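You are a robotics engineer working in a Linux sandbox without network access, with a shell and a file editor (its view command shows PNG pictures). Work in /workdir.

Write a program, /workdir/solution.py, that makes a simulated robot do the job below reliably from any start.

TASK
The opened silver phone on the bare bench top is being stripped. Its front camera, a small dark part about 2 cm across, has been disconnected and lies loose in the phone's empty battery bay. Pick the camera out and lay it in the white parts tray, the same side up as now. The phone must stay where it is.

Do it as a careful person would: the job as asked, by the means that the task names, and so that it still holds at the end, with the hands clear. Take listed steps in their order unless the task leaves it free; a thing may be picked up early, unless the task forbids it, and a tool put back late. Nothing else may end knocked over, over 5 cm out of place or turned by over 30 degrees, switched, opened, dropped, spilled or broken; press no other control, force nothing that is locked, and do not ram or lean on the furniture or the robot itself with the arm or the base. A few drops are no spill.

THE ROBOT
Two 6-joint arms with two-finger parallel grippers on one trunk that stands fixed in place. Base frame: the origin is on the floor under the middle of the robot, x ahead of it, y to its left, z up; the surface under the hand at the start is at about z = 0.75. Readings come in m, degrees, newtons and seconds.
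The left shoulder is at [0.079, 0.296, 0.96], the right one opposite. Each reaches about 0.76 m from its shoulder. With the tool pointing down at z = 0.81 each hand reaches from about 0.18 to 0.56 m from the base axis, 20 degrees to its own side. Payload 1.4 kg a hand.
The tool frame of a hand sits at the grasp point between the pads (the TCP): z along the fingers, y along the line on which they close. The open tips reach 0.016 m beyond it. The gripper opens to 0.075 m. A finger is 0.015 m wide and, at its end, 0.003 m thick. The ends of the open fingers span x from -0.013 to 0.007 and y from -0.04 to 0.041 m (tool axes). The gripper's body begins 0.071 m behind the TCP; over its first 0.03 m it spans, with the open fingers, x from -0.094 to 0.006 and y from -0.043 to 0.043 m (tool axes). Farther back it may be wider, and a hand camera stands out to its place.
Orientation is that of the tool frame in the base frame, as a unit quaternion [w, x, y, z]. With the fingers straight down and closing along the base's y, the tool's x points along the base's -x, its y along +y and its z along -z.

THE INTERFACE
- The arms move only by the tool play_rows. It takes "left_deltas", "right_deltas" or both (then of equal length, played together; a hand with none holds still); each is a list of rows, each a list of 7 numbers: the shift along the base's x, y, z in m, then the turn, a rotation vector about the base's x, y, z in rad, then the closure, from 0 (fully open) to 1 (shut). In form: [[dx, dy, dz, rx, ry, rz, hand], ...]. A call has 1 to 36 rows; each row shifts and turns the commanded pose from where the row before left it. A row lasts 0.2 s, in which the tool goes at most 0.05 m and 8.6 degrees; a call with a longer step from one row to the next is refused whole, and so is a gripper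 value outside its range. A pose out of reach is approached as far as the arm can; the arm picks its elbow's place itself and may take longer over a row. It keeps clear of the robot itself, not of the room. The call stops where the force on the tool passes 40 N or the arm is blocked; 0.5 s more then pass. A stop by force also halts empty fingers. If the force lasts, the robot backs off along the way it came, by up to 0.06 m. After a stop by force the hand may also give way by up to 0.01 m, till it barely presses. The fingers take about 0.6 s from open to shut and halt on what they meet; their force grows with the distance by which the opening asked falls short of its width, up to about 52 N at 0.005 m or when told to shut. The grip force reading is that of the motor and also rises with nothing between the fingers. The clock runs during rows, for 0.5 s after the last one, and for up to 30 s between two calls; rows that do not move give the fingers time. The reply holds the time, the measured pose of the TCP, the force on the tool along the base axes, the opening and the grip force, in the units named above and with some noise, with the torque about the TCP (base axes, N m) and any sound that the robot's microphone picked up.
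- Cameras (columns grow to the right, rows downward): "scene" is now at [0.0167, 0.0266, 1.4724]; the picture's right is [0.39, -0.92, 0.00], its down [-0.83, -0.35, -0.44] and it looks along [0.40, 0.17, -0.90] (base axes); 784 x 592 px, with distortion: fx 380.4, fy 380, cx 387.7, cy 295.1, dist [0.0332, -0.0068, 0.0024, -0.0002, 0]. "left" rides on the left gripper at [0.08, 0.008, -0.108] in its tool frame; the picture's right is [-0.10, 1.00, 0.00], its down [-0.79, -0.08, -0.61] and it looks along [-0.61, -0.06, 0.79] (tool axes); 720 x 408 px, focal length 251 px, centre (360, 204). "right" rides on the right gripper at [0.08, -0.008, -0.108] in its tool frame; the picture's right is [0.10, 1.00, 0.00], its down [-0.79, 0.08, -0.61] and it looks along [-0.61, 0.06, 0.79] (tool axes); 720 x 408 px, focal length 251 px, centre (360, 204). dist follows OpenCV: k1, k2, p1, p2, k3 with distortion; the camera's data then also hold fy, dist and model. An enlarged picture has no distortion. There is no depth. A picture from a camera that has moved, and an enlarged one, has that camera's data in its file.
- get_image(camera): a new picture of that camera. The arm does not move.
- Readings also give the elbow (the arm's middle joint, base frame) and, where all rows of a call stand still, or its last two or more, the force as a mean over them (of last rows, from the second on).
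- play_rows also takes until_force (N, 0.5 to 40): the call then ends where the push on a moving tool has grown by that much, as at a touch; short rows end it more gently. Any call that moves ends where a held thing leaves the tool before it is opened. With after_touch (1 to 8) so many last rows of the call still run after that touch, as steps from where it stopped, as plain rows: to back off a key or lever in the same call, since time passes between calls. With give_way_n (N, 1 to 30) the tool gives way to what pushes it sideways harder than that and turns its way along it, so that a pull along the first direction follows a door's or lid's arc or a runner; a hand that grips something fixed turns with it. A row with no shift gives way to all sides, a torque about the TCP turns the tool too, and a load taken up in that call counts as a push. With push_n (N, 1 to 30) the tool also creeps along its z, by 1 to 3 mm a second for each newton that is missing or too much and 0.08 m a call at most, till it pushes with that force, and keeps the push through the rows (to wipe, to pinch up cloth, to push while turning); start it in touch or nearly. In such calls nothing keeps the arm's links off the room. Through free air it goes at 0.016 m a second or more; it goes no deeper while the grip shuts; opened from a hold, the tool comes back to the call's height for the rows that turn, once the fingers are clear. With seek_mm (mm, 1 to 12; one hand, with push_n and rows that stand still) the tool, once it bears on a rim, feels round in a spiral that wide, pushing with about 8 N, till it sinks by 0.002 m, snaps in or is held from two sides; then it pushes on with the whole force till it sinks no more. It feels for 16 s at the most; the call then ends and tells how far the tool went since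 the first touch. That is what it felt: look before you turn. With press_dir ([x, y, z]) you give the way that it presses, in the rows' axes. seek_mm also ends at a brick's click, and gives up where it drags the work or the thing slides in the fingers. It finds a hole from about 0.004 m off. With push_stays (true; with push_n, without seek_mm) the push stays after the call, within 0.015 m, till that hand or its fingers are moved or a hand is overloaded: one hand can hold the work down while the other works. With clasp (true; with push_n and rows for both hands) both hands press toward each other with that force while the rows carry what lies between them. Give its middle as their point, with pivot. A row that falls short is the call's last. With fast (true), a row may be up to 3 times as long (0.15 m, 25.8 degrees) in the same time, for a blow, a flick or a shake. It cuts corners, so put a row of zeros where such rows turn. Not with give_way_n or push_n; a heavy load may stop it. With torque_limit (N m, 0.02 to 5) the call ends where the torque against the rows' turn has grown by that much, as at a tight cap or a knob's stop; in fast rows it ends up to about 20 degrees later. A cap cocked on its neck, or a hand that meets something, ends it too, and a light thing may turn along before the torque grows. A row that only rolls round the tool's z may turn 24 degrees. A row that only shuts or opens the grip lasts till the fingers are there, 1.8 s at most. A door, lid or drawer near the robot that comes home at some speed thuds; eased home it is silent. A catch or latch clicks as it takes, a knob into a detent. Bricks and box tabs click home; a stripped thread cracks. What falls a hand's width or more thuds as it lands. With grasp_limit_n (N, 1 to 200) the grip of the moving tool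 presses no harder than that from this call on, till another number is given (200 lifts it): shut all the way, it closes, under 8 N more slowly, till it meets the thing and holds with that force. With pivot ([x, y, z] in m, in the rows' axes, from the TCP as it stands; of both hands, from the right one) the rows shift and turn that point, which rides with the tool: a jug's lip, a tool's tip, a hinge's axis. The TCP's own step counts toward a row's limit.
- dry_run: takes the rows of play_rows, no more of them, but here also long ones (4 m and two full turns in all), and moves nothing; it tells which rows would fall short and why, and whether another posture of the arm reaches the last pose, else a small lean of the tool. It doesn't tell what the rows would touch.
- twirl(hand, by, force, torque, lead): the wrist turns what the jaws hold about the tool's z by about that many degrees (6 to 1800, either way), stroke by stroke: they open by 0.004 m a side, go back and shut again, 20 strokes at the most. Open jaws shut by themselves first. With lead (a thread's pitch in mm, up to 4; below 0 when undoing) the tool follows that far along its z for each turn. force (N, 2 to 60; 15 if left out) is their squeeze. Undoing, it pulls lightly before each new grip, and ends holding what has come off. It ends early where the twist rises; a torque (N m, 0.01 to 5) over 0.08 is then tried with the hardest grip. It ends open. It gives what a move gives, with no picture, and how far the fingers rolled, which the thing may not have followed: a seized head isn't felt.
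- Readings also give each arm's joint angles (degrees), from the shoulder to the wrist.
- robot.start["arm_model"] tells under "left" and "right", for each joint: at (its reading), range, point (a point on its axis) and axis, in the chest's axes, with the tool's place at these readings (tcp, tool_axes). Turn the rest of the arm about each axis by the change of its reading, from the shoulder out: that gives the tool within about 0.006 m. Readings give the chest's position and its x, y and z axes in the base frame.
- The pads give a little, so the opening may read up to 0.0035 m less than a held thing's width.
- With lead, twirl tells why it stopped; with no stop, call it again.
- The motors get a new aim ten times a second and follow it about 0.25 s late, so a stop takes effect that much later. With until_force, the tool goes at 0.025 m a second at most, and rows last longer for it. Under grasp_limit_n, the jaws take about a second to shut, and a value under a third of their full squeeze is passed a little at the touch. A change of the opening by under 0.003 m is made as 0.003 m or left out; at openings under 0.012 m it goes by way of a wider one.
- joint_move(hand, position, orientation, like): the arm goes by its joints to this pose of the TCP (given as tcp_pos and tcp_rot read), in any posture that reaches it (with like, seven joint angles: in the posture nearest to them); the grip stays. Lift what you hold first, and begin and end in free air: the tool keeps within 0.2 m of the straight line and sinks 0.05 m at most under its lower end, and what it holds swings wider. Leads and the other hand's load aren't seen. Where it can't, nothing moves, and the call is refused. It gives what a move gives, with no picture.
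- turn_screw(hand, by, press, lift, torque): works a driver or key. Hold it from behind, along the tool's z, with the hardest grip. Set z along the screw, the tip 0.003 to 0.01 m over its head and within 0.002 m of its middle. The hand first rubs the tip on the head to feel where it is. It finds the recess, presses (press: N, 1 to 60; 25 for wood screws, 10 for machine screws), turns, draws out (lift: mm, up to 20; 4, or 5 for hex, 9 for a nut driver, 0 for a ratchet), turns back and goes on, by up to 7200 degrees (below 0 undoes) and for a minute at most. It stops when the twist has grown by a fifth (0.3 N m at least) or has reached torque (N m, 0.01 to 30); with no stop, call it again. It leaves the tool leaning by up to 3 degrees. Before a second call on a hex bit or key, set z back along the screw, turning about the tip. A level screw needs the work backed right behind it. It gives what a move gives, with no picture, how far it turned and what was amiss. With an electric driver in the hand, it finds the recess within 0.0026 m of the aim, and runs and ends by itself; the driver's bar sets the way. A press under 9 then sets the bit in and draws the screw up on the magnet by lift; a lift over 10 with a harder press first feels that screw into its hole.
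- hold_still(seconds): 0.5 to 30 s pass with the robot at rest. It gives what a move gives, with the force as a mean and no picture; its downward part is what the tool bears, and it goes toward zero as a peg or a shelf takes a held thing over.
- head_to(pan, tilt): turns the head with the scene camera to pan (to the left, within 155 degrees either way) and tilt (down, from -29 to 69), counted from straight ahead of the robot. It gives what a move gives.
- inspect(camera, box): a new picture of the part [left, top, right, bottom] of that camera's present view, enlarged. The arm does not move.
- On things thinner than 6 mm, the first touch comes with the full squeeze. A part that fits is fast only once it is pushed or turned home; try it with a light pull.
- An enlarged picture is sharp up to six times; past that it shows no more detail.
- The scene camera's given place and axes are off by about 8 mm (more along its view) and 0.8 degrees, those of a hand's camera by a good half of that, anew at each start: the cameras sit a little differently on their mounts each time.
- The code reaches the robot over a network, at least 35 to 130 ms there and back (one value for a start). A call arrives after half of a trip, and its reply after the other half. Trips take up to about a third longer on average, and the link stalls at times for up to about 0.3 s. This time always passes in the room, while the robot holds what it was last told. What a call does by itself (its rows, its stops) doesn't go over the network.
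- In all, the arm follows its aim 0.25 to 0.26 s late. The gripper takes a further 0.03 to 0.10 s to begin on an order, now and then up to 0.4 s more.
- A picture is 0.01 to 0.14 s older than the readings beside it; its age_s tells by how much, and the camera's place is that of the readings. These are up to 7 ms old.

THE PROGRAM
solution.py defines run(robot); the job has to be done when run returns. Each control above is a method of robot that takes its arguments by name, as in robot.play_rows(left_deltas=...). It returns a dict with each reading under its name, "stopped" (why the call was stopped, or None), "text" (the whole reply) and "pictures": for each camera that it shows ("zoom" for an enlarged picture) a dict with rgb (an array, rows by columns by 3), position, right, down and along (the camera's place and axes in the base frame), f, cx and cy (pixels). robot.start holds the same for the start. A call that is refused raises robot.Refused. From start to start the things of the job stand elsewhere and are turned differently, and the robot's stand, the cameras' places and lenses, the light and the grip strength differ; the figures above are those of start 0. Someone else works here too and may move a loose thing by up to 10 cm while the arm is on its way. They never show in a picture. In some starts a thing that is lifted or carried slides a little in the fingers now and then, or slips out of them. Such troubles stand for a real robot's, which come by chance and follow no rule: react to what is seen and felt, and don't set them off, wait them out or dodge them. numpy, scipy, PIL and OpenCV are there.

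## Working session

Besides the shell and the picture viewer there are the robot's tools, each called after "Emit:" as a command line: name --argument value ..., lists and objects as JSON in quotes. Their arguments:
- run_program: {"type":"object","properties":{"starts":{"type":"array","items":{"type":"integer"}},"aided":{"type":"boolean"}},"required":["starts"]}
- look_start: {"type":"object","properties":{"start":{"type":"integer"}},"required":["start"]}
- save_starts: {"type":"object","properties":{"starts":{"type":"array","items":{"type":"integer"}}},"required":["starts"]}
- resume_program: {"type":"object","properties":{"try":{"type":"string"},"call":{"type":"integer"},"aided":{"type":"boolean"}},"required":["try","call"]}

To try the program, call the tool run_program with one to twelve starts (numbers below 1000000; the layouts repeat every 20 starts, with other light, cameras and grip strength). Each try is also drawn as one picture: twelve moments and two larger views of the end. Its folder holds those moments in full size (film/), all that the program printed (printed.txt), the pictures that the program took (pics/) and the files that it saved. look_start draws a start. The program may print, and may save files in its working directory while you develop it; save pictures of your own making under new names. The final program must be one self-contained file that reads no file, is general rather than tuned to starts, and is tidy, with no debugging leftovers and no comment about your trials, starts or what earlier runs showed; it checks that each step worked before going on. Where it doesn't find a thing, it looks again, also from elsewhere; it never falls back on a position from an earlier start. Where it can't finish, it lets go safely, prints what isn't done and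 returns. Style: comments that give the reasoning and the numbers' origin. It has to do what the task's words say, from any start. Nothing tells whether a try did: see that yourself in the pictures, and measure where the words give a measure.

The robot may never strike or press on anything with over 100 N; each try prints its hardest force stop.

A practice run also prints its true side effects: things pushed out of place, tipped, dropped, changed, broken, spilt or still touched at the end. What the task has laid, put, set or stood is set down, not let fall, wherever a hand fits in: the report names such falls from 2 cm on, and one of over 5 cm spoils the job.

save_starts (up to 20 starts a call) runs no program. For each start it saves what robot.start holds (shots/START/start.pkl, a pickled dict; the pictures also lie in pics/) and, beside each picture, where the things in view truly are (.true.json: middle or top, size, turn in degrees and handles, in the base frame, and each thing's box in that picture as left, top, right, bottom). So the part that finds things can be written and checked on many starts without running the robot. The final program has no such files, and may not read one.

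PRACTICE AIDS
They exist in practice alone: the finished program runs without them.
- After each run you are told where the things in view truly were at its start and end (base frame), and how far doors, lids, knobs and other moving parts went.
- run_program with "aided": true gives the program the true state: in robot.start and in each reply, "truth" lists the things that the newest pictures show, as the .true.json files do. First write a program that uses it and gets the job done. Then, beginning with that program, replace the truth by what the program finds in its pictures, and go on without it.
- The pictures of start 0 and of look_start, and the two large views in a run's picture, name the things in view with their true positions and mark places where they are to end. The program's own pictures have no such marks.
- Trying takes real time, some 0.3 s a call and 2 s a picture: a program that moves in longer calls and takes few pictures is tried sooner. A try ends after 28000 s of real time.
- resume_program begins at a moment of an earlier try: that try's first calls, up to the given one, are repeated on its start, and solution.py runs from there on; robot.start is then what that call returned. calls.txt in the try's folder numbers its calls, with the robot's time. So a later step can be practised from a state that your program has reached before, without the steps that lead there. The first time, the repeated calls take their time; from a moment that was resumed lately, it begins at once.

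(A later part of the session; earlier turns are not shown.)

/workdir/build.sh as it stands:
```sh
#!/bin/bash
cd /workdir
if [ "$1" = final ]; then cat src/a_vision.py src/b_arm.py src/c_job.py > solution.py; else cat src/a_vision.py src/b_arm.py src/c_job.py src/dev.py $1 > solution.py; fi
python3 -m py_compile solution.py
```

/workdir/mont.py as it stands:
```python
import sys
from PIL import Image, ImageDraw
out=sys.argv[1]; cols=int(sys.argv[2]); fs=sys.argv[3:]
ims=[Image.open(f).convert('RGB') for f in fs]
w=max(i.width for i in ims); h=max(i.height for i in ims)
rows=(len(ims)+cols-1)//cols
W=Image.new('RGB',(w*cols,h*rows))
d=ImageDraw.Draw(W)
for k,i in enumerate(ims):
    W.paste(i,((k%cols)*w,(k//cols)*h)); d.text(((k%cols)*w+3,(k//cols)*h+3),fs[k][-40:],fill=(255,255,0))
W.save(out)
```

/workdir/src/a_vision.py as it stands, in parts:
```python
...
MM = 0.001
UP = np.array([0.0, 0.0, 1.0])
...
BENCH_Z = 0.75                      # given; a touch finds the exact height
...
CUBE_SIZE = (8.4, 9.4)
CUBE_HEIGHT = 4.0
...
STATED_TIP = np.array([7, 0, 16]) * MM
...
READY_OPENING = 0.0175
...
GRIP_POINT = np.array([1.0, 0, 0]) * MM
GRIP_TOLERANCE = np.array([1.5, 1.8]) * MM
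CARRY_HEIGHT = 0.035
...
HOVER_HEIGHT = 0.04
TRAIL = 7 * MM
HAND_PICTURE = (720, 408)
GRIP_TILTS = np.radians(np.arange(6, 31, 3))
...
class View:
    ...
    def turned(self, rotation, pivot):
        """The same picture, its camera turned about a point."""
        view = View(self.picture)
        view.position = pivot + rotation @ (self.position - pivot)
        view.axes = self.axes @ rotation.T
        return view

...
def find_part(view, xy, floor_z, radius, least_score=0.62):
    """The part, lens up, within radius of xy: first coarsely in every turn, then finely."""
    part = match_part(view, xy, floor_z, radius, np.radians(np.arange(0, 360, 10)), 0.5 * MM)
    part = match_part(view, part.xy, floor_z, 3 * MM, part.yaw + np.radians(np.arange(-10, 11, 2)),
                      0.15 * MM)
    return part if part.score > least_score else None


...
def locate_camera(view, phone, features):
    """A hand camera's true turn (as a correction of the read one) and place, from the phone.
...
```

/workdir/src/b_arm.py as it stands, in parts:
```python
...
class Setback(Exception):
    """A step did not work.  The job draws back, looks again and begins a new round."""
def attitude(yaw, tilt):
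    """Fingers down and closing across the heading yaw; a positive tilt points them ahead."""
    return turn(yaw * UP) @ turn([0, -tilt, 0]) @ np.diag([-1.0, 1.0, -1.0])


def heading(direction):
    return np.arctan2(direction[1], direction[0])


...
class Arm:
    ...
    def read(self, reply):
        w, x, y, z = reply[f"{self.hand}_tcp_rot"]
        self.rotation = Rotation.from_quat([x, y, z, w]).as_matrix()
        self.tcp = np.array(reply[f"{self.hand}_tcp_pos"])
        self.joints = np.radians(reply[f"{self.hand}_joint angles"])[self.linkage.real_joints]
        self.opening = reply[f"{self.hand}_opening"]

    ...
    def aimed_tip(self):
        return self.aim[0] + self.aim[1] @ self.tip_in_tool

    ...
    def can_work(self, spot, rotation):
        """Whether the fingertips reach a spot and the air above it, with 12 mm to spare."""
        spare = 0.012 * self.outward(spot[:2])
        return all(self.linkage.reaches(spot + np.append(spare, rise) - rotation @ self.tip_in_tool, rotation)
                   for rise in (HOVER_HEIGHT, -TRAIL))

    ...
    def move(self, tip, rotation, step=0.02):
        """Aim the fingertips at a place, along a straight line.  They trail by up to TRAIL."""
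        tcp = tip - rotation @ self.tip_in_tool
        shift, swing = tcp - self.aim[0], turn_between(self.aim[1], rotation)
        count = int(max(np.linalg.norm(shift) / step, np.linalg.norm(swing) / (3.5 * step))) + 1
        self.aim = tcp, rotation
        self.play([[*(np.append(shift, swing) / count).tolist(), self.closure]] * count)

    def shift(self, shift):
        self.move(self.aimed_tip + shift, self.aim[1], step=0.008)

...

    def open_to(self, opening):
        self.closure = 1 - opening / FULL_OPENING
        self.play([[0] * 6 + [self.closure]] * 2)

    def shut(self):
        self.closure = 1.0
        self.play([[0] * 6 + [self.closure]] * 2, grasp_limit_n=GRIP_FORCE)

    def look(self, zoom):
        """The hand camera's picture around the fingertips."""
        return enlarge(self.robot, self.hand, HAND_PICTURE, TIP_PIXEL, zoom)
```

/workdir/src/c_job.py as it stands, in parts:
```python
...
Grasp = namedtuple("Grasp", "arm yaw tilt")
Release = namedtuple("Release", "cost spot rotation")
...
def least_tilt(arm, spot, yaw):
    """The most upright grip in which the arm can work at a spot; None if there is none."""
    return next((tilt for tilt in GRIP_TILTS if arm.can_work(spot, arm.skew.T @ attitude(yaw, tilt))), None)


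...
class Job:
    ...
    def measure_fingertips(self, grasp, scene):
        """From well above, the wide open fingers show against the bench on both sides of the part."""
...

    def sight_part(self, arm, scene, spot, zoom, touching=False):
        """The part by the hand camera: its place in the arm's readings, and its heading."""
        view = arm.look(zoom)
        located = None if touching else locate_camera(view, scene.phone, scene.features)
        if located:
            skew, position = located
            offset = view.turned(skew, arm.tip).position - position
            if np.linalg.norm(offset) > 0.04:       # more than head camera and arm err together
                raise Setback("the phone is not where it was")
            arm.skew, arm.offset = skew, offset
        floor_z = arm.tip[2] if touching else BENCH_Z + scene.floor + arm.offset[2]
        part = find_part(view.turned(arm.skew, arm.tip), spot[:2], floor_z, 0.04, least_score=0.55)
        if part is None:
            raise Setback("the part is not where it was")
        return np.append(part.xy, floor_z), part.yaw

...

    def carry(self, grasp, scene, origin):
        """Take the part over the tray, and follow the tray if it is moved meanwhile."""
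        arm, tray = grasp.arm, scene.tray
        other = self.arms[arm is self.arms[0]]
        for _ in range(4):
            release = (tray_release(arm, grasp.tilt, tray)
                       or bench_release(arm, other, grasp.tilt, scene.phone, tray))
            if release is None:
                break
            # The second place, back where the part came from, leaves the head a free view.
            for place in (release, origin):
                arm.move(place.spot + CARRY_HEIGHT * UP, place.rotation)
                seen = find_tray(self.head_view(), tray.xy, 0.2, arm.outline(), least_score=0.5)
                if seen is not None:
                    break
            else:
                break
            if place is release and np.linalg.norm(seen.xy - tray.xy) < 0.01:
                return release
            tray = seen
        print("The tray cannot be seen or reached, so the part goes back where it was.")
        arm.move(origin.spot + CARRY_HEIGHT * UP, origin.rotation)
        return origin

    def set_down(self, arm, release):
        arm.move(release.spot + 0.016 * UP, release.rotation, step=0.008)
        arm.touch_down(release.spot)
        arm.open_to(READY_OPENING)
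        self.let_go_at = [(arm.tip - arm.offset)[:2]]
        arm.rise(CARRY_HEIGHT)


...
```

```bash
cd /workdir && ls runs | tail -8; ls runs/013_start26 runs/013_start26/pics | head -70; cut -c1-190 runs/013_start26/dev.txt | head -130
```

```text
010_start28
011_start23
012_start23
012_start28
013_start23
013_start26
013_start28
013_start34
runs/013_start26:
calls.txt
dev.txt
film
film.png
pics
printed.txt
solution.py

runs/013_start26/pics:
000_left.json
000_left.png
000_right.json
000_right.png
000_scene.json
000_scene.png
005_scene.json
005_scene.png
006_zoom.json
006_zoom.png
010_zoom.json
010_zoom.png
013_zoom.json
013_zoom.png
016_zoom.json
016_zoom.png
022_zoom.json
022_zoom.png
036_zoom.json
036_zoom.png
052_zoom.json
052_zoom.png
069_zoom.json
069_zoom.png
084_zoom.json
084_zoom.png
097_zoom.json
097_zoom.png
105_scene.json
105_scene.png
106_zoom.json
106_zoom.png
110_zoom.json
110_zoom.png
112_zoom.json
112_zoom.png
114_zoom.json
114_zoom.png
131_zoom.json
131_zoom.png
145_zoom.json
145_zoom.png
162_zoom.json
162_zoom.png
175_zoom.json
175_zoom.png
192_zoom.json
192_zoom.png
199_scene.json
199_scene.png
200_zoom.json
200_zoom.png
203_zoom.json
203_zoom.png
206_zoom.json
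206_zoom.png
210_zoom.json
210_zoom.png
224_zoom.json
224_zoom.png
   move l tip [203.5, 343.2, 932.3] lead [3.5, 3.2, 2.3] open 75.0 Fz -0.8 t 2.2
   move r tip [201.7, -338.8, 930.8] lead [1.7, 1.2, 0.8] open 75.0 Fz -0.7 t 4.2
== clear_hands None
  #4 get_image scene camera [476.0, 49.0, 753.0] -90  phone [480.0, 40.0, 753.0] -90 s tray [447.0, -210.0, 757.0] -165
   find_phone Found([486.0, 44.0] 0 0.82)
   find_tray Found([452.0, -210.0] -75 0.92)
  #5 inspect scene camera [476.0, 49.0, 753.0] -90  phone [480.0, 40.0, 753.0] -90 s tray [447.0, -210.0, 757.0] -165
   match_part Found([482.5, 55.5] 0 0.83)
   choose_grasp Grasp(right 0 24)
open_to tip [201.6, -338.8, 930.7] open 75.0 grip 0.1
   move r tip [364.1, 44.1, 903.6] lead [-1.9, -1.4, 3.6] open 75.0 Fz -2.8 t 11.7
  #8 inspect right camera [476.0, 49.0, 753.0] -90  phone [480.0, 40.0, 753.0] -90 s tray [447.0, -210.0, 757.0] -165
   find_fingertips [3.8, 1.9, 18.2]
== measure_fingertips None
open_to tip [368.3, 46.3, 901.1] open 17.2 grip 0.0
   move r tip [478.9, 57.0, 795.7] lead [-3.6, 1.5, 4.7] open 17.2 Fz 1.0 t 15.5
  #11 inspect right camera [476.0, 49.0, 753.0] -90  phone [480.0, 40.0, 753.0] -90 s tray [447.0, -210.0, 757.0] -165
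   locate_camera (R[2.2, -0.9, 0.2], [353.3, 46.4, 878.6])
   match_part Found([486.5, 52.4] 0 0.78)
sight_part tip-spot [-7.6, 4.7, 45.0] yaw 0 offset [4.4, -3.1, -0.3]
   move r tip [487.1, 54.6, 773.5] lead [0.6, 2.3, 8.8] open 17.2 Fz 1.0 t 17.2
  #13 inspect right camera [476.0, 49.0, 753.0] -90  phone [480.0, 40.0, 753.0] -90 s tray [447.0, -210.0, 757.0] -165
   locate_camera (R[1.8, -0.8, -0.0], [359.3, 47.3, 849.7])
   match_part Found([483.8, 54.1] 0 0.77)
sight_part tip-spot [3.2, 0.6, 22.1] yaw 0 offset [2.3, -1.3, 0.4]
   move r tip [486.0, 53.9, 769.9] lead [1.6, 1.8, 7.2] open 17.2 Fz 0.0 t 18.6
   move r tip [484.6, 53.8, 767.2] lead [1.8, 1.6, 6.5] open 17.2 Fz 1.7 t 19.4
   move r tip [483.6, 54.2, 765.2] lead [1.7, 1.9, 6.5] open 17.2 Fz 1.9 t 20.2
   move r tip [484.4, 54.7, 764.8] lead [2.8, 2.5, 8.1] open 17.2 Fz 1.6 t 21.2
   move r tip [481.9, 53.6, 760.2] lead [1.1, 1.7, 5.5] open 17.2 Fz 1.1 t 22.0
  #19 inspect right camera [476.0, 49.0, 753.0] -90  phone [480.0, 40.0, 753.0] -90 s tray [447.0, -210.0, 757.0] -165
   locate_camera (R[3.5, -0.5, 0.1], [354.7, 43.1, 838.7])
   match_part Found([484.9, 54.3] -2 0.70)
sight_part tip-spot [-3.0, -0.7, 9.6] yaw -2 offset [2.3, -1.1, -0.4]
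   move r tip [482.3, 53.9, 760.1] lead [0.5, 1.7, 7.4] open 17.2 Fz 0.7 t 23.4
   move r tip [481.3, 52.6, 755.8] lead [-1.3, 0.2, 5.1] open 17.2 Fz 0.9 t 24.2
   move r tip [481.5, 52.6, 753.5] lead [-2.4, -0.6, 4.8] open 17.2 Fz 0.2 t 25.0
   move r tip [483.3, 54.4, 753.5] lead [-1.8, 0.4, 6.8] open 17.2 Fz 1.8 t 25.8
   move r tip [484.3, 55.4, 753.3] lead [-1.1, 1.4, 8.6] open 17.2 Fz 0.7 t 26.6
   move r tip [486.2, 56.3, 753.4] lead [1.0, 2.9, 10.7] open 17.2 Fz 1.2 t 27.4
   move r tip [487.5, 57.0, 752.2] lead [3.5, 4.6, 11.5] open 17.2 Fz 3.6 t 28.3
   move r tip [487.8, 56.4, 752.1] lead [5.5, 5.4, 13.4] open 17.2 Fz 3.2 t 29.1
   move r tip [487.2, 57.2, 751.8] lead [6.9, 7.2, 15.1] open 17.2 Fz 4.6 t 29.9
   move r tip [487.3, 57.1, 751.9] lead [8.6, 8.6, 17.2] open 17.2 Fz 4.9 t 30.8
   move r tip [487.7, 56.8, 752.2] lead [9.0, 8.3, 13.5] open 17.2 Fz 3.2 t 31.6
touch_down tip [487.7, 56.8, 752.2] open 17.2 grip 0.0
  #31 inspect right camera [478.0, 51.0, 753.0] -90  phone [480.0, 40.0, 753.0] -90 s tray [447.0, -210.0, 757.0] -165
   match_part Found([484.4, 54.8] -2 0.73)
sight_part tip-spot [3.3, 2.1, 0.0] yaw -2 offset [2.3, -1.1, -0.4]
   move r tip [473.5, 44.3, 759.0] lead [-5.1, -4.1, -12.2] open 17.2 Fz -2.2 t 33.6
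rise tip [473.5, 44.3, 759.0] open 17.2 grip 0.1
   move r tip [473.9, 45.8, 754.7] lead [-0.4, -0.6, -2.5] open 17.2 Fz -1.0 t 34.6
   move r tip [480.1, 51.6, 762.0] lead [1.0, 0.7, 6.8] open 17.2 Fz 1.3 t 35.5
   move r tip [481.0, 52.8, 756.6] lead [0.2, 0.3, 3.4] open 17.2 Fz 0.9 t 36.3
   move r tip [482.2, 53.7, 756.0] lead [0.2, 0.2, 4.8] open 17.2 Fz 0.5 t 37.1
   move r tip [483.3, 54.3, 755.0] lead [0.7, 0.3, 5.8] open 17.2 Fz 1.5 t 37.9
   move r tip [483.6, 54.8, 753.7] lead [1.0, 0.6, 6.5] open 17.2 Fz 0.6 t 38.7
   move r tip [483.7, 55.2, 752.8] lead [1.2, 1.0, 7.6] open 17.2 Fz 2.3 t 39.5
   move r tip [485.0, 55.2, 752.0] lead [2.6, 1.2, 8.8] open 17.2 Fz 3.3 t 40.3
   move r tip [484.4, 56.2, 752.1] lead [2.8, 2.5, 10.9] open 17.2 Fz 2.7 t 41.1
   move r tip [484.4, 56.2, 752.2] lead [3.3, 3.2, 13.0] open 17.2 Fz 2.7 t 41.9
   move r tip [484.7, 56.0, 752.0] lead [4.1, 3.7, 14.8] open 17.2 Fz 5.0 t 42.7
   move r tip [484.7, 56.0, 752.1] lead [4.1, 3.7, 10.9] open 17.2 Fz 2.6 t 43.6
touch_down tip [484.7, 56.0, 752.1] open 17.2 grip 0.1
  #45 inspect right camera [469.0, 44.0, 753.0] -92  phone [480.0, 39.0, 753.0] -90 s tray [447.0, -210.0, 757.0] -165
   match_part Found([475.1, 48.2] 356 0.75)
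sight_part tip-spot [9.6, 7.8, 0.0] yaw 356 offset [2.3, -1.1, -0.4]
   move r tip [476.7, 47.7, 758.4] lead [-3.9, -4.6, -12.7] open 17.2 Fz -2.1 t 45.5
rise tip [476.7, 47.7, 758.4] open 17.2 grip 0.0
   move r tip [470.7, 43.0, 752.8] lead [0.7, -1.5, -4.2] open 17.2 Fz -0.9 t 46.7
   move r tip [470.6, 43.2, 752.6] lead [-1.2, -3.9, -2.4] open 17.2 Fz 0.1 t 47.5
   move r tip [474.6, 49.4, 759.4] lead [1.1, -0.2, 6.3] open 17.2 Fz 0.5 t 48.3
   move r tip [475.2, 48.9, 758.2] lead [1.9, -0.2, 7.1] open 17.2 Fz 1.9 t 49.2
   move r tip [474.3, 48.7, 756.2] lead [1.6, -0.0, 7.1] open 17.2 Fz 1.8 t 50.0
   move r tip [475.1, 49.7, 756.1] lead [2.5, 1.2, 9.0] open 17.2 Fz 1.9 t 50.8
   move r tip [475.4, 50.0, 756.1] lead [3.3, 2.3, 11.1] open 17.2 Fz 4.0 t 51.7
   move r tip [475.9, 48.6, 752.4] lead [4.4, 1.8, 9.3] open 17.2 Fz 1.3 t 52.5
   move r tip [475.5, 48.6, 751.9] lead [4.9, 1.9, 10.8] open 17.0 Fz 3.2 t 53.3
   move r tip [475.6, 48.7, 751.8] lead [5.7, 2.2, 12.7] open 17.0 Fz 4.1 t 54.1
   move r tip [475.6, 48.7, 751.6] lead [6.5, 2.5, 14.5] open 17.0 Fz 4.8 t 54.9
   move r tip [475.7, 48.8, 751.9] lead [6.6, 2.6, 10.8] open 17.0 Fz 3.0 t 55.8
touch_down tip [475.7, 48.8, 751.9] open 17.0 grip 0.0
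  #59 inspect right camera [463.0, 42.0, 753.0] -98  phone [479.0, 39.0, 753.0] -90 s tray [447.0, -210.0, 757.0] -165
   match_part Found([469.1, 46.2] 350 0.72)
sight_part tip-spot [6.6, 2.6, 0.0] yaw 350 offset [2.3, -1.1, -0.4]
   move r tip [467.1, 40.3, 760.3] lead [-2.0, -5.9, -10.6] open 17.2 Fz -2.4 t 57.7
rise tip [467.1, 40.3, 760.3] open 17.2 grip 0.0
   move r tip [463.8, 41.2, 755.7] lead [2.3, -2.4, -1.2] open 17.2 Fz 0.8 t 58.9
   move r tip [463.8, 41.3, 755.5] lead [0.1, -4.8, 0.6] open 17.2 Fz 0.9 t 59.8
   move r tip [467.9, 45.3, 757.3] lead [2.0, -3.2, 4.4] open 17.2 Fz 1.1 t 60.6
   move r tip [467.4, 45.8, 755.3] lead [1.5, -3.2, 4.4] open 17.2 Fz 1.1 t 61.4
   move r tip [467.5, 46.1, 753.2] lead [1.2, -3.1, 4.3] open 17.2 Fz 0.9 t 62.2
   move r tip [467.6, 46.2, 752.9] lead [1.0, -3.0, 6.0] open 17.2 Fz 1.9 t 63.0
   move r tip [467.6, 46.4, 752.9] lead [0.7, -2.8, 8.0] open 17.2 Fz 2.4 t 63.8
   move r tip [467.7, 46.4, 752.9] lead [0.6, -2.8, 10.0] open 17.2 Fz 2.7 t 64.7
   move r tip [469.5, 47.8, 753.3] lead [2.2, -1.3, 12.4] open 17.2 Fz 2.1 t 65.5
   move r tip [470.6, 49.0, 752.7] lead [4.0, 0.7, 13.8] open 17.2 Fz 3.2 t 66.3
   move r tip [470.7, 49.0, 753.1] lead [4.1, 0.7, 10.2] open 17.2 Fz 1.9 t 67.1
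touch_down tip [470.7, 49.0, 753.1] open 17.2 grip 0.2
  #72 inspect right camera [463.0, 42.0, 753.0] -97  phone [478.0, 38.0, 753.0] -90 s tray [447.0, -210.0, 757.0] -165
   match_part Found([468.0, 46.1] 352 0.72)
sight_part tip-spot [2.7, 2.9, 0.0] yaw 352 offset [2.3, -1.1, -0.4]
   move r tip [463.1, 41.2, 760.0] lead [-3.5, -7.0, -12.1] open 17.2 Fz -2.4 t 69.0
rise tip [463.1, 41.2, 760.0] open 17.2 grip 0.0
   move r tip [462.6, 41.9, 754.8] lead [-0.3, -3.4, -3.3] open 17.2 Fz -0.6 t 70.0
   move r tip [462.8, 42.3, 754.5] lead [-2.4, -5.1, -1.6] open 17.2 Fz 1.6 t 70.8
   move r tip [468.4, 49.2, 761.0] lead [1.2, -0.1, 7.0] open 17.2 Fz 1.1 t 71.6
   move r tip [469.2, 48.6, 761.0] lead [2.7, 0.9, 9.0] open 17.2 Fz 0.2 t 72.4
   move r tip [468.2, 47.3, 757.4] lead [2.8, 0.9, 7.4] open 17.2 Fz 1.9 t 73.2
   move r tip [468.4, 47.4, 756.0] lead [3.6, 1.6, 8.0] open 17.2 Fz 2.4 t 74.1
   move r tip [468.4, 47.5, 755.8] lead [4.3, 2.4, 9.7] open 17.2 Fz 2.6 t 74.9
   move r tip [468.3, 47.3, 755.4] lead [4.9, 2.9, 11.3] open 17.2 Fz 3.9 t 75.7
   move r tip [468.2, 47.4, 755.4] lead [5.5, 3.6, 13.3] open 17.2 Fz 4.9 t 76.5
   move r tip [468.5, 47.1, 755.8] lead [5.7, 3.3, 9.7] open 17.2 Fz 2.8 t 77.3
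touch_down tip [468.5, 47.1, 755.8] open 17.2 grip 0.1
  #84 inspect right camera [462.0, 40.0, 753.0] -94  phone [478.0, 38.0, 753.0] -90 s tray [447.0, -210.0, 757.0] -165
   match_part Found([463.7, 42.4] 354 0.65)
sight_part tip-spot [4.8, 4.8, 0.0] yaw 354 offset [2.3, -1.1, -0.4]
   move r tip [460.4, 39.5, 765.4] lead [-2.3, -4.2, -9.4] open 17.2 Fz -2.5 t 79.2
rise tip [460.4, 39.5, 765.4] open 17.2 grip 0.0
   move r tip [456.1, 36.6, 755.4] lead [-0.9, -2.4, -5.4] open 17.2 Fz -0.6 t 80.2
!! pick Setback('the fingers did not come down beside the part')
   move r tip [454.7, 34.2, 787.0] lead [-2.3, -4.8, -10.4] open 17.2 Fz -4.3 t 81.8
rise tip [454.7, 34.2, 787.0] open 17.2 grip 0.1
   move r tip [195.5, -340.0, 926.9] lead [-4.5, -0.0, -3.1] open 17.2 Fz -1.8 t 85.2
== clear_hands None
  #90 get_image scene camera [462.0, 39.0, 753.0] -94  phone [478.0, 38.0, 753.0] -90 s tray [447.0, -210.0, 757.0] -165
   find_phone Found([484.0, 40.0] 0 0.82)
   find_tray Found([452.0, -210.0] -75 0.92)
  #91 inspect scene camera [462.0, 39.0, 753.0] -94  phone [478.0, 38.0, 753.0] -90 s tray [447.0, -210.0, 757.0] -165
```

```bash
cd /workdir && cut -c1-150 runs/013_start26/dev.txt | sed -n '130,420p' | grep -v "^   move" | sed -e 's/s tray.*//' | head -90
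```

```text
  #91 inspect scene camera [462.0, 39.0, 753.0] -94  phone [478.0, 38.0, 753.0] -90 
   match_part Found([468.2, 44.9] -4 0.83)
   choose_grasp Grasp(right -4 21)
open_to tip [195.7, -340.1, 927.1] open 17.2 grip 0.0
  #94 inspect right camera [462.0, 39.0, 753.0] -94  phone [478.0, 38.0, 753.0] -90 
   locate_camera (R[1.9, -0.9, -0.3], [352.1, 47.7, 885.0])
   match_part Found([470.2, 43.1] -4 0.80)
sight_part tip-spot [1.0, 1.6, 43.6] yaw -4 offset [2.4, -1.9, -0.2]
  #96 inspect right camera [462.0, 39.0, 753.0] -94  phone [478.0, 38.0, 753.0] -90 
   locate_camera (R[2.5, -0.9, -0.1], [349.4, 44.4, 853.6])
   match_part Found([471.7, 41.6] 356 0.75)
sight_part tip-spot [-1.8, 2.1, 12.3] yaw 356 offset [4.1, -3.4, 0.1]
  #98 inspect right camera [462.0, 39.0, 753.0] -94  phone [478.0, 38.0, 753.0] -90 
   locate_camera (R[2.2, -0.9, -0.0], [348.2, 43.6, 850.0])
   match_part Found([471.6, 41.5] -4 0.73)
sight_part tip-spot [-2.8, 0.2, 8.6] yaw -4 offset [4.0, -3.5, 0.2]
touch_down tip [471.7, 42.1, 751.8] open 17.2 grip 0.0
  #113 inspect right camera [462.0, 39.0, 753.0] -95  phone [479.0, 38.0, 753.0] -90 
   match_part Found([469.3, 41.4] 354 0.75)
sight_part tip-spot [2.4, 0.7, 0.0] yaw 354 offset [4.0, -3.5, 0.2]
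rise tip [463.7, 34.6, 757.6] open 17.2 grip 0.1
touch_down tip [469.8, 42.6, 755.5] open 17.2 grip 0.9
  #125 inspect right camera [457.0, 36.0, 753.0] -98  phone [475.0, 34.0, 753.0] -88 
   match_part Found([460.3, 38.9] 352 0.80)
sight_part tip-spot [9.5, 3.7, 0.0] yaw 352 offset [4.0, -3.5, 0.2]
rise tip [462.3, 35.2, 761.8] open 17.2 grip 0.0
touch_down tip [460.7, 40.6, 752.5] open 17.2 grip 0.2
  #140 inspect right camera [456.0, 34.0, 753.0] -97  phone [475.0, 34.0, 753.0] -88 
   match_part Found([462.5, 37.8] 352 0.73)
sight_part tip-spot [-1.8, 2.8, 0.0] yaw 352 offset [4.0, -3.5, 0.2]
rise tip [453.3, 33.1, 759.3] open 17.2 grip 0.0
touch_down tip [462.2, 38.3, 755.3] open 17.2 grip 0.2
  #152 inspect right camera [454.0, 31.0, 753.0] -96  phone [474.0, 32.0, 753.0] -87 
   match_part Found([458.0, 32.9] 354 0.66)
sight_part tip-spot [4.2, 5.4, 0.0] yaw 354 offset [4.0, -3.5, 0.2]
rise tip [454.7, 31.8, 760.0] open 17.2 grip 0.2
touch_down tip [459.2, 34.9, 752.8] open 17.2 grip 0.2
  #167 inspect right camera [454.0, 30.0, 753.0] -96  phone [474.0, 32.0, 753.0] -86 
   match_part Found([460.0, 32.9] 354 0.73)
sight_part tip-spot [-0.8, 2.0, 0.0] yaw 354 offset [4.0, -3.5, 0.2]
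rise tip [448.7, 25.3, 760.7] open 17.2 grip 0.2
!! pick Setback('the fingers did not come down beside the part')
rise tip [447.6, 23.3, 785.8] open 17.2 grip 0.0
== clear_hands None
  #173 get_image scene camera [449.0, 24.0, 753.0] -93  phone [470.0, 26.0, 753.0] -85 
   find_phone Found([476.0, 30.0] 3 0.83)
   find_tray Found([452.0, -210.0] -75 0.92)
  #174 inspect scene camera [449.0, 24.0, 753.0] -93  phone [470.0, 26.0, 753.0] -85 
   match_part Found([454.8, 30.2] -4 0.82)
   choose_grasp Grasp(right -4 15)
open_to tip [200.0, -338.1, 926.1] open 17.2 grip 0.1
  #177 inspect right camera [449.0, 24.0, 753.0] -93  phone [470.0, 26.0, 753.0] -85 
   locate_camera (R[2.0, -1.1, -0.4], [351.3, 27.8, 896.7])
   match_part Found([456.7, 28.3] -4 0.80)
sight_part tip-spot [2.9, -0.9, 43.4] yaw -4 offset [1.9, -1.9, -0.6]
  #179 inspect right camera [449.0, 24.0, 753.0] -93  phone [470.0, 26.0, 753.0] -85 
   locate_camera (R[2.3, -1.1, -0.4], [351.2, 28.1, 872.4])
   match_part Found([456.2, 28.7] -4 0.79)
sight_part tip-spot [4.3, 1.5, 22.7] yaw -4 offset [1.5, -1.5, -1.2]
  #183 inspect right camera [449.0, 24.0, 753.0] -93  phone [470.0, 26.0, 753.0] -85 
   locate_camera (R[1.9, -0.9, -0.5], [346.6, 27.7, 862.8])
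   match_part Found([456.2, 28.7] -4 0.77)
sight_part tip-spot [-2.2, -1.4, 8.8] yaw -4 offset [1.7, -1.4, -0.3]
touch_down tip [456.2, 30.6, 751.1] open 17.2 grip 0.0
  #196 inspect right camera [448.0, 25.0, 753.0] -94  phone [470.0, 26.0, 753.0] -85 
   match_part Found([454.5, 28.6] -4 0.76)
sight_part tip-spot [1.8, 2.0, 0.0] yaw -4 offset [1.7, -1.4, -0.3]
rise tip [445.1, 21.2, 757.5] open 17.2 grip 0.0
touch_down tip [454.2, 29.3, 751.0] open 17.2 grip 0.1
  #210 inspect right camera [443.0, 23.0, 753.0] -95  phone [467.0, 23.0, 753.0] -84 
   match_part Found([449.7, 26.3] 354 0.75)
sight_part tip-spot [4.5, 3.0, 0.0] yaw 354 offset [1.7, -1.4, -0.3]
rise tip [446.1, 21.9, 756.1] open 17.2 grip 0.1
touch_down tip [448.7, 26.5, 751.9] open 17.2 grip 0.3
  #223 inspect right camera [442.0, 21.0, 753.0] -96  phone [467.0, 22.0, 753.0] -84 
   match_part Found([447.9, 24.4] 354 0.79)
sight_part tip-spot [0.8, 2.1, 0.0] yaw 354 offset [1.7, -1.4, -0.3]
rise tip [444.5, 23.2, 759.3] open 17.2 grip 0.1
touch_down tip [449.9, 26.7, 752.4] open 17.2 grip 0.0
  #236 inspect right camera [442.0, 21.0, 753.0] -96  phone [467.0, 22.0, 753.0] -84 
   match_part Found([447.4, 23.9] 354 0.78)
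sight_part tip-spot [2.5, 2.8, 0.0] yaw 354 offset [1.7, -1.4, -0.3]
rise tip [437.1, 15.0, 760.1] open 17.2 grip 0.0
touch_down tip [446.9, 24.5, 752.2] open 17.2 grip 0.4
  #250 inspect right camera [440.0, 17.0, 753.0] -89  phone [466.0, 20.0, 753.0] -82 
   match_part Found([445.4, 21.2] 2 0.77)
sight_part tip-spot [1.5, 3.3, 0.0] yaw 2 offset [1.7, -1.4, -0.3]
rise tip [442.8, 20.1, 758.1] open 17.2 grip 0.2
!! pick Setback('the fingers did not come down beside the part')
rise tip [439.9, 16.9, 782.7] open 17.2 grip 0.1
```

```bash
cd /workdir && cut -c1-130 runs/013_start23/dev.txt | sed -n '15,110p' | sed -e 's/s tray.*//' -e 's/   move l tip//' -e 's/open .* Fz/Fz/'
```

```text
open_to tip [412.0, 83.7, 901.8] open 17.9 grip 0.0
 [531.5, 96.7, 802.4] lead [0.2, -1.2, 11.4] Fz 0.6 t 14.5
  #11 inspect left camera [526.0, 99.0, 753.0] -90  phone [530.0, 90.0, 753.0] -90 
   locate_camera (R[-3.7, -4.2, 5.3], [429.9, 100.4, 903.8])
   match_part Found([528.4, 103.7] 0 0.85)
sight_part tip-spot [3.2, -7.0, 53.3] yaw 0 offset [-2.9, 5.9, -1.9]
 [531.2, 104.9, 771.2] lead [2.8, 1.2, 8.1] Fz 0.7 t 16.0
  #13 inspect left camera [526.0, 99.0, 753.0] -90  phone [530.0, 90.0, 753.0] -90 
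   locate_camera (R[-3.8, -4.4, 5.6], [428.4, 111.6, 870.2])
   match_part Found([527.1, 102.7] 0 0.85)
sight_part tip-spot [4.1, 2.2, 23.3] yaw 0 offset [-4.1, 4.7, -3.1]
 [530.8, 103.6, 770.3] lead [5.0, 1.0, 9.3] Fz 1.0 t 17.3
 [526.5, 103.4, 765.0] lead [3.1, 1.2, 6.0] Fz 1.4 t 18.0
 [525.0, 103.3, 762.0] lead [1.8, 1.4, 5.0] Fz 1.8 t 18.8
 [525.1, 102.4, 761.8] lead [1.4, 0.9, 6.8] Fz 1.3 t 19.6
 [525.9, 102.2, 761.4] lead [1.7, 0.6, 8.4] Fz 2.3 t 20.3
 [525.6, 102.8, 758.7] lead [1.4, 0.9, 7.7] Fz 1.7 t 21.1
 [525.7, 102.2, 757.0] lead [1.2, 0.3, 8.0] Fz 1.9 t 21.8
  #21 inspect left camera [526.0, 99.0, 753.0] -90  phone [530.0, 90.0, 753.0] -90 
   locate_camera (R[-3.8, -4.2, 5.5], [423.9, 109.4, 857.5])
   match_part Found([526.7, 102.9] 0 0.84)
sight_part tip-spot [-1.0, -0.7, 9.4] yaw 0 offset [-4.4, 4.9, -3.4]
 [525.8, 102.3, 757.1] lead [1.3, 0.0, 10.1] Fz 1.6 t 23.1
 [525.9, 102.2, 753.2] lead [1.4, -0.3, 8.2] Fz 1.6 t 23.9
 [526.8, 102.0, 752.6] lead [2.5, -0.9, 9.6] Fz 2.1 t 24.6
 [527.3, 103.0, 750.8] lead [3.6, -0.4, 9.8] Fz 1.5 t 25.4
 [525.5, 103.1, 747.1] lead [2.6, -0.2, 8.1] Fz 1.5 t 26.1
 [525.5, 103.2, 747.0] lead [2.5, 0.0, 10.0] Fz 2.5 t 26.9
 [525.3, 102.8, 746.9] lead [2.2, -0.2, 11.9] Fz 3.4 t 27.6
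 [525.3, 102.4, 746.8] lead [2.0, -0.7, 13.8] Fz 3.5 t 28.4
 [525.3, 102.3, 747.1] lead [2.0, -0.8, 10.1] Fz 2.6 t 29.1
touch_down tip [525.3, 102.3, 747.1] open 17.9 grip 0.1
  #31 inspect left camera [526.0, 99.0, 753.0] -90  phone [530.0, 90.0, 753.0] -90 
   match_part Found([526.7, 102.9] 0 0.81)
sight_part tip-spot [-1.4, -0.6, 0.0] yaw 0 offset [-4.4, 4.9, -3.4]
shut tip [527.1, 102.1, 747.5] open 9.6 grip 9.4
 [519.8, 105.6, 779.3] lead [-3.5, 2.5, -10.2] Fz -2.6 t 33.1
rise tip [519.8, 105.6, 779.3] open 9.6 grip 10.0
== pick (Grasp(left 0 18), (0, [519.8, 105.6, 747.1], R[8.4, 165.9, 4.1]))
 [460.5, -80.7, 788.5] lead [-1.1, 2.3, 4.4] Fz 1.0 t 35.6
  #35 get_image scene camera [456.0, -88.0, 796.0] -128  phone [530.0, 90.0, 753.0] -90 
   find_tray Found([466.0, -88.0] -57 0.69)
== carry (5.0000, [461.6, -83.1, 749.1], R[58.9, 146.8, -12.0])
 [464.2, -84.5, 775.9] lead [2.6, -1.4, 10.8] Fz 2.3 t 37.0
 [462.5, -83.2, 771.8] lead [2.2, -0.8, 8.7] Fz 1.0 t 37.8
 [462.6, -83.0, 769.9] lead [2.7, -0.7, 8.8] Fz 0.8 t 38.5
 [462.6, -83.8, 769.0] lead [3.3, -1.5, 9.9] Fz 2.9 t 39.3
 [461.7, -82.7, 766.3] lead [2.9, -0.7, 9.2] Fz 1.3 t 40.0
 [461.1, -81.8, 763.3] lead [2.3, 0.4, 8.2] Fz 2.3 t 40.8
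 [460.7, -82.7, 761.5] lead [1.7, 0.1, 8.4] Fz 1.5 t 41.5
 [461.9, -83.3, 761.1] lead [2.5, -0.3, 10.0] Fz 1.3 t 42.3
 [462.2, -83.3, 758.6] lead [2.9, -0.5, 9.5] Fz 2.1 t 43.0
 [462.0, -82.9, 755.9] lead [3.0, -0.2, 8.8] Fz 1.4 t 43.8
 [461.1, -81.8, 753.7] lead [2.3, 1.0, 8.6] Fz 0.7 t 44.6
 [460.3, -81.7, 751.5] lead [1.3, 1.8, 8.4] Fz 1.4 t 45.3
 [460.8, -81.6, 749.6] lead [1.1, 2.5, 8.5] Fz 0.2 t 46.1
 [461.7, -83.8, 749.5] lead [1.7, 1.1, 10.4] Fz 2.5 t 46.8
 [463.4, -85.6, 750.3] lead [3.4, -1.1, 13.2] Fz 2.6 t 47.6
 [463.8, -85.4, 749.1] lead [4.8, -2.1, 14.0] Fz 4.5 t 48.3
 [464.0, -85.5, 749.2] lead [5.0, -2.2, 10.1] Fz 1.5 t 49.1
touch_down tip [464.0, -85.5, 749.2] open 9.6 grip 9.7
open_to tip [463.4, -84.8, 748.7] open 17.7 grip 0.0
 [455.7, -77.8, 780.0] lead [-3.3, 5.4, -10.7] Fz -1.3 t 52.2
rise tip [455.7, -77.8, 780.0] open 17.7 grip 0.2
== set_down None
 [196.7, 339.2, 930.8] lead [-3.3, -0.8, 0.8] Fz -1.6 t 55.8
== clear_hands None
  #57 get_image scene camera [459.0, -91.0, 756.0] -128  phone [530.0, 90.0, 753.0] -90 
   find_phone Found([534.0, 84.0] 0 0.77)
   find_tray Found([468.0, -90.0] -57 0.92)
  #58 inspect scene camera [459.0, -91.0, 756.0] -128  phone [530.0, 90.0, 753.0] -90 
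   match_part Found([481.0, 66.4] 350 0.50)
  #59 inspect scene camera [459.0, -91.0, 756.0] -128  phone [530.0, 90.0, 753.0] -90 
   match_part Found([468.9, -93.0] 322 0.87)
cpu 6
```

```bash
cd /workdir && ls runs/013_start23/pics | tr '\n' ' '; ls runs/013_start23/film; python3 mont.py /tmp/m.png 2 runs/013_start26/pics/036_zoom.png runs/013_start26/pics/052_zoom.png runs/013_start23/pics/036_zoom.png runs/013_start26/pics/010_zoom.png
```

```text
000_left.json 000_left.png 000_right.json 000_right.png 000_scene.json 000_scene.png 005_scene.json 005_scene.png 006_zoom.json 006_zoom.png 010_zoom.json 010_zoom.png 013_zoom.json 013_zoom.png 016_zoom.json 016_zoom.png 025_zoom.json 025_zoom.png 036_zoom.json 036_zoom.png 041_scene.json 041_scene.png 066_scene.json 066_scene.png 067_zoom.json 067_zoom.png 068_zoom.json 068_zoom.png 00_0s.png
01_5s.png
02_6s.png
03_16s.png
04_21s.png
05_26s.png
06_33s.png
07_36s.png
08_41s.png
09_52s.png
10_57s.png
11_58s.png
```

View /tmp/m.png

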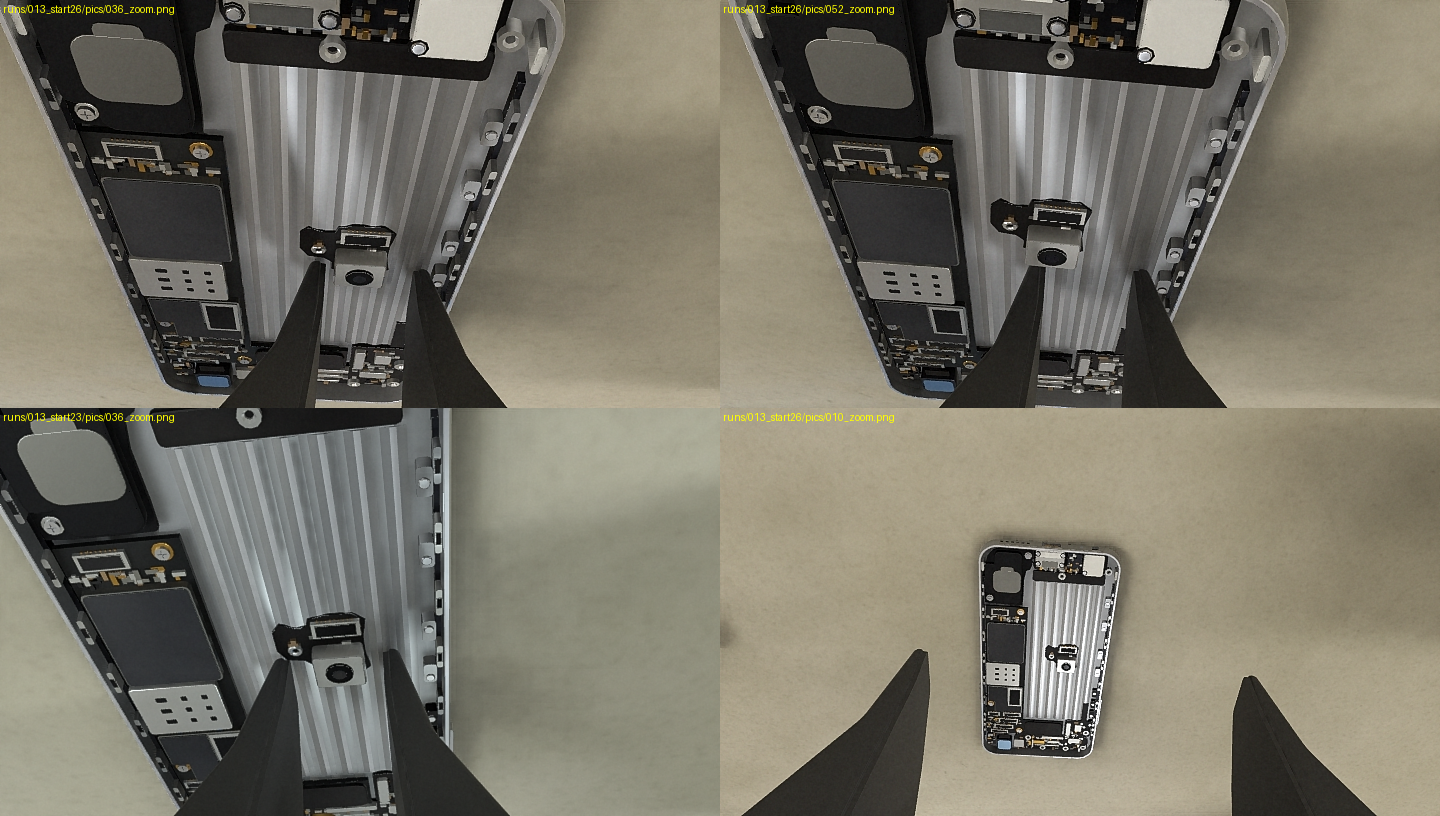

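```bash
cd /workdir && cat > leads.py <<'EOF'
import re,glob,sys,numpy as np
pat=re.compile(r"move (\w) tip \[(.*?)\] lead \[(.*?)\]")
down=[];up=[];slides=[]
for f in sorted(sum([glob.glob(f"runs/{p}_start*/dev.txt") for p in sys.argv[1:]],[])):
    seq=[]
    for l in open(f):
        m=pat.search(l)
        if m:
            tip=np.array(eval(m[2]));lead=np.array(eval(m[3]))
            sh=np.array([79,296 if m[1]=='l' else -296]);o=tip[:2]-sh;r=np.linalg.norm(o);o/=r;t=np.array([-o[1],o[0]])
            seq.append((tip,lead,o,t,r))
        elif l.startswith("touch_down"):
            zf=seq[-1][0][2]; i=len(seq)-1
            while i>0 and seq[i-1][0][2]<zf+0.8 and seq[i-1][1][2]>3: i-=1
            d=(seq[-1][0]-seq[i][0])[:2]
            slides.append((seq[-1][4],d@seq[-1][2],d@seq[-1][3],len(seq)-i))
            for s in seq[max(i-6,0):i]:
                if s[1][2]>3: down.append((s[1][:2]@s[2],s[1][:2]@s[3],s[1][2]))
        elif l.startswith("rise"):
            s=seq[-1];up.append((s[1][:2]@s[2],s[1][:2]@s[3],s[1][2]))
for n,a in (("down",down),("up",up),("slide r,out,side,n",slides)):
    a=np.array(a);print(n,len(a),a.mean(0).round(1),a.std(0).round(1),np.percentile(a,[2,98],axis=0).round(1).tolist())
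print(np.array(slides)[:,1].round(1))
EOF
python3 leads.py 009 010 011 012 013
```

```text
Traceback (most recent call last):
  File "/workdir/leads.py", line 13, in <module>
    zf=seq[-1][0][2]; i=len(seq)-1
       ~~~^^^^
IndexError: list index out of range
```

```bash
cd /workdir && python3 leads.py 012 013; grep -c "lead" runs/0{09,10,11}*/dev.txt
```

```text
down 101 [2.1 0.2 6.7] [1.8 1.4 2.4] [[-1.0, -2.4, 3.3], [6.7, 3.3, 11.7]]
up 27 [ -4.8  -0.3 -11.1] [1.  1.3 2.2] [[-6.9, -3.0, -14.1], [-3.4, 2.3, -6.2]]
slide r,out,side,n 24 [ 4.917e+02  5.000e-01 -1.000e-01  5.900e+00] [47.3  1.   0.4  1.2] [[377.8, -0.3, -1.0, 2.9], [541.0, 3.2, 0.6, 7.5]]
[ 0.1  0.2  0.   1.3 -0.   4.3 -0.1  0.1  2.  -0.2 -0.1  1.2 -0.3  0.2
  0.6 -0.2  0.9 -0.2  0.5  0.1  0.5 -0.  -0.3  0.3]
runs/009_start23/dev.txt:99
runs/009_start26/dev.txt:56
runs/009_start28/dev.txt:42
runs/010_start23/dev.txt:53
runs/010_start28/dev.txt:53
runs/011_start23/dev.txt:29
```

```bash
cd /workdir && cp -r src src_013 && python3 - <<'EOF'
import re
p='src/b_arm.py'; s=open(p).read()
a=s.index("    def shift(self, shift):"); b=s.index("    def open_to(self, opening):")
s=s[:a]+'''    def lead(self, xy, lead):
        """Put the aim where the tips, at their present height, would trail it by this much."""
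        outward, up = lead
        self.move(np.append(xy + outward * self.outward(xy), self.tip[2] + up), self.aim[1], step=0.008)

    def creep(self, xy, rise):
        """One small step up or down the vertical through xy.

        Steps of 2 mm, each taking out half of the sideways error, keep within about 1 mm of the line
        in spite of the joints' friction.  After a change of direction most of the slack that this
        friction makes is taken up at once; crossed bit by bit, it would pull the tips sideways.
        """
        if rise * (self.aimed_tip[2] - self.tip[2]) <= 0:
            self.lead(xy, 0.7 * (RISING_LEAD if rise > 0 else SINKING_LEAD))
        else:
            self.move(self.aimed_tip + np.append(0.5 * (xy - self.tip[:2]), rise), self.aim[1])

    def rise(self, height):
        """Straight up: creeping while the tips are between the phone's or the tray's walls."""
        start = self.tip
        while self.tip[2] < start[2] + min(height, 0.01):
            self.creep(start[:2], 2 * MM)
        self.move(self.aimed_tip + (start[2] + height - self.tip[2]) * UP, self.aim[1], step=0.008)

    def lower(self, spot, height):
        """Sink toward a spot till the tips are this high over it (False) or touch something (True).

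        The force reading is mostly the joints' friction, so a touch is told by the tips staying put
        while the aim sinks on.  The arm gives 0.45 N per mm: a push of about 3 N.
        """
        heights = [self.tip[2]]
        while self.tip[2] > spot[2] + height:
            self.creep(spot[:2], -2 * MM)
            heights.append(self.tip[2])
            stalled = len(heights) > 3 and heights[-4] - heights[-1] < 1 * MM
            if stalled and self.tip[2] - self.aimed_tip[2] > TOUCH_LEAD:
                self.lead(self.tip[:2], SINKING_LEAD)       # ease off, so as not to drag what is touched
                return True
        return False

    def touch_down(self, spot):
        if not self.lower(spot, -0.025):
            raise Setback("the fingertips found no surface")

'''+s[b:]
s=s.replace("for rise in (HOVER_HEIGHT, -TRAIL))","for rise in (HOVER_HEIGHT, SINKING_LEAD[1]))")
s=s.replace("They trail by up to TRAIL.","They trail by up to 1 cm.")
open(p,'w').write(s)

p='src/a_vision.py'; s=open(p).read()
s=s.replace("TRAIL = 7 * MM\n","SINKING_LEAD = np.array([-2, -7]) * MM\nRISING_LEAD = np.array([5, 11]) * MM\nTOUCH_LEAD = 13 * MM\n")
s=s.replace("GRIP_TOLERANCE = np.array([1.5, 1.8]) * MM","GRIP_TOLERANCE = np.array([1.5, 2.8]) * MM")
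open(p,'w').write(s)

p='src/c_job.py'; s=open(p).read()
a=s.index("    def sight_part("); b=s.index("    def carry(")
s=s[:a]+'''    def sight_part(self, arm, scene, spot, zoom, floor_z=None):
        """The part by the hand camera: its place in the arm's readings, and its heading.

        Until the floor has been felt, its height and the hand's skew come from the phone's picture.
        """
        view = arm.look(zoom)
        if floor_z is None:
            located = locate_camera(view, scene.phone, scene.features)
            if located:
                skew, position = located
                offset = view.turned(skew, arm.tip).position - position
                if np.linalg.norm(offset) > 0.04:       # more than head camera and arm err together
                    raise Setback("the phone is not where it was")
                arm.skew, arm.offset = skew, offset
            floor_z = BENCH_Z + scene.floor + arm.offset[2]
        part = find_part(view.turned(arm.skew, arm.tip), spot[:2], floor_z, 0.04, least_score=0.55)
        if part is None:
            raise Setback("the part is not where it was")
        return np.append(part.xy, floor_z), part.yaw

    def approach(self, grasp, scene):
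        """Bring the half open fingers over the part, looking twice on the way."""
        arm, yaw, tilt = grasp
        if arm.tip_in_tool is STATED_TIP:
            self.measure_fingertips(grasp, scene)
        arm.open_to(READY_OPENING)
        spot = np.append(scene.part.xy, BENCH_Z + scene.floor) + arm.offset
        for height, zoom in ((HOVER_HEIGHT, 2), (0.022, 3)):
            tilt = least_tilt(arm, spot, yaw)
            if tilt is None:
                raise Setback("the part is out of reach")
            arm.move(spot + height * UP, arm.skew.T @ attitude(yaw, tilt))
            spot, part_yaw = self.sight_part(arm, scene, spot, zoom)
            yaw = grasp.yaw + part_yaw - scene.part.yaw
        return Grasp(arm, yaw, tilt), spot

    def straddle(self, grasp, scene, spot):
        """Set the fingertips on the floor on both sides of the cube; gives the floor's height."""
        arm, frame, floor_z = grasp.arm, attitude(grasp.yaw, 0), None
        for _ in range(4):
            arm.lower(spot + frame @ GRIP_POINT, 0.01)
            spot, _ = self.sight_part(arm, scene, spot, 3, floor_z)
            if floor_z is None:
                arm.touch_down(spot + frame @ GRIP_POINT)
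            else:
                arm.lower(spot + frame @ GRIP_POINT, 1 * MM)    # no second push, which can make tips slide
            spot, _ = self.sight_part(arm, scene, spot, 3, floor_z or arm.tip[2])
            along, across, height = np.abs((arm.tip - spot) @ frame - GRIP_POINT)
            if across < GRIP_TOLERANCE[1]:      # so neither finger stands on the cube
                floor_z = spot[2]
                if along < GRIP_TOLERANCE[0] and height < CUBE_HEIGHT * MM / 2:
                    return floor_z
            arm.rise(0.012)
        raise Setback("the fingers did not come down beside the part")

    def pick(self, grasp, scene):
        """Grip the part by its cube and lift it; gives the grasp as made and the way to put it back."""
        arm = grasp.arm
        grasp, spot = self.approach(grasp, scene)
        floor_z = self.straddle(grasp, scene, spot)
        arm.offset[2] = floor_z - BENCH_Z - scene.floor
        origin = Release(0, np.append(arm.tip[:2], floor_z), arm.aim[1])
        arm.shut()
        if abs(arm.opening - CUBE_SIZE[1] * MM) > 2 * MM:
            arm.open_to(READY_OPENING)
            raise Setback("the fingers did not close on the part's cube")
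        arm.rise(CARRY_HEIGHT)
        if not arm.holding:
            raise Setback("the part slipped out of the fingers")
        return grasp, origin

'''+s[b:]
s=s.replace("arm.move(release.spot + 0.016 * UP, release.rotation, step=0.008)","arm.move(release.spot + 0.022 * UP, release.rotation, step=0.008)")
open(p,'w').write(s)
EOF
./build.sh && echo ok
```

```text
ok
```

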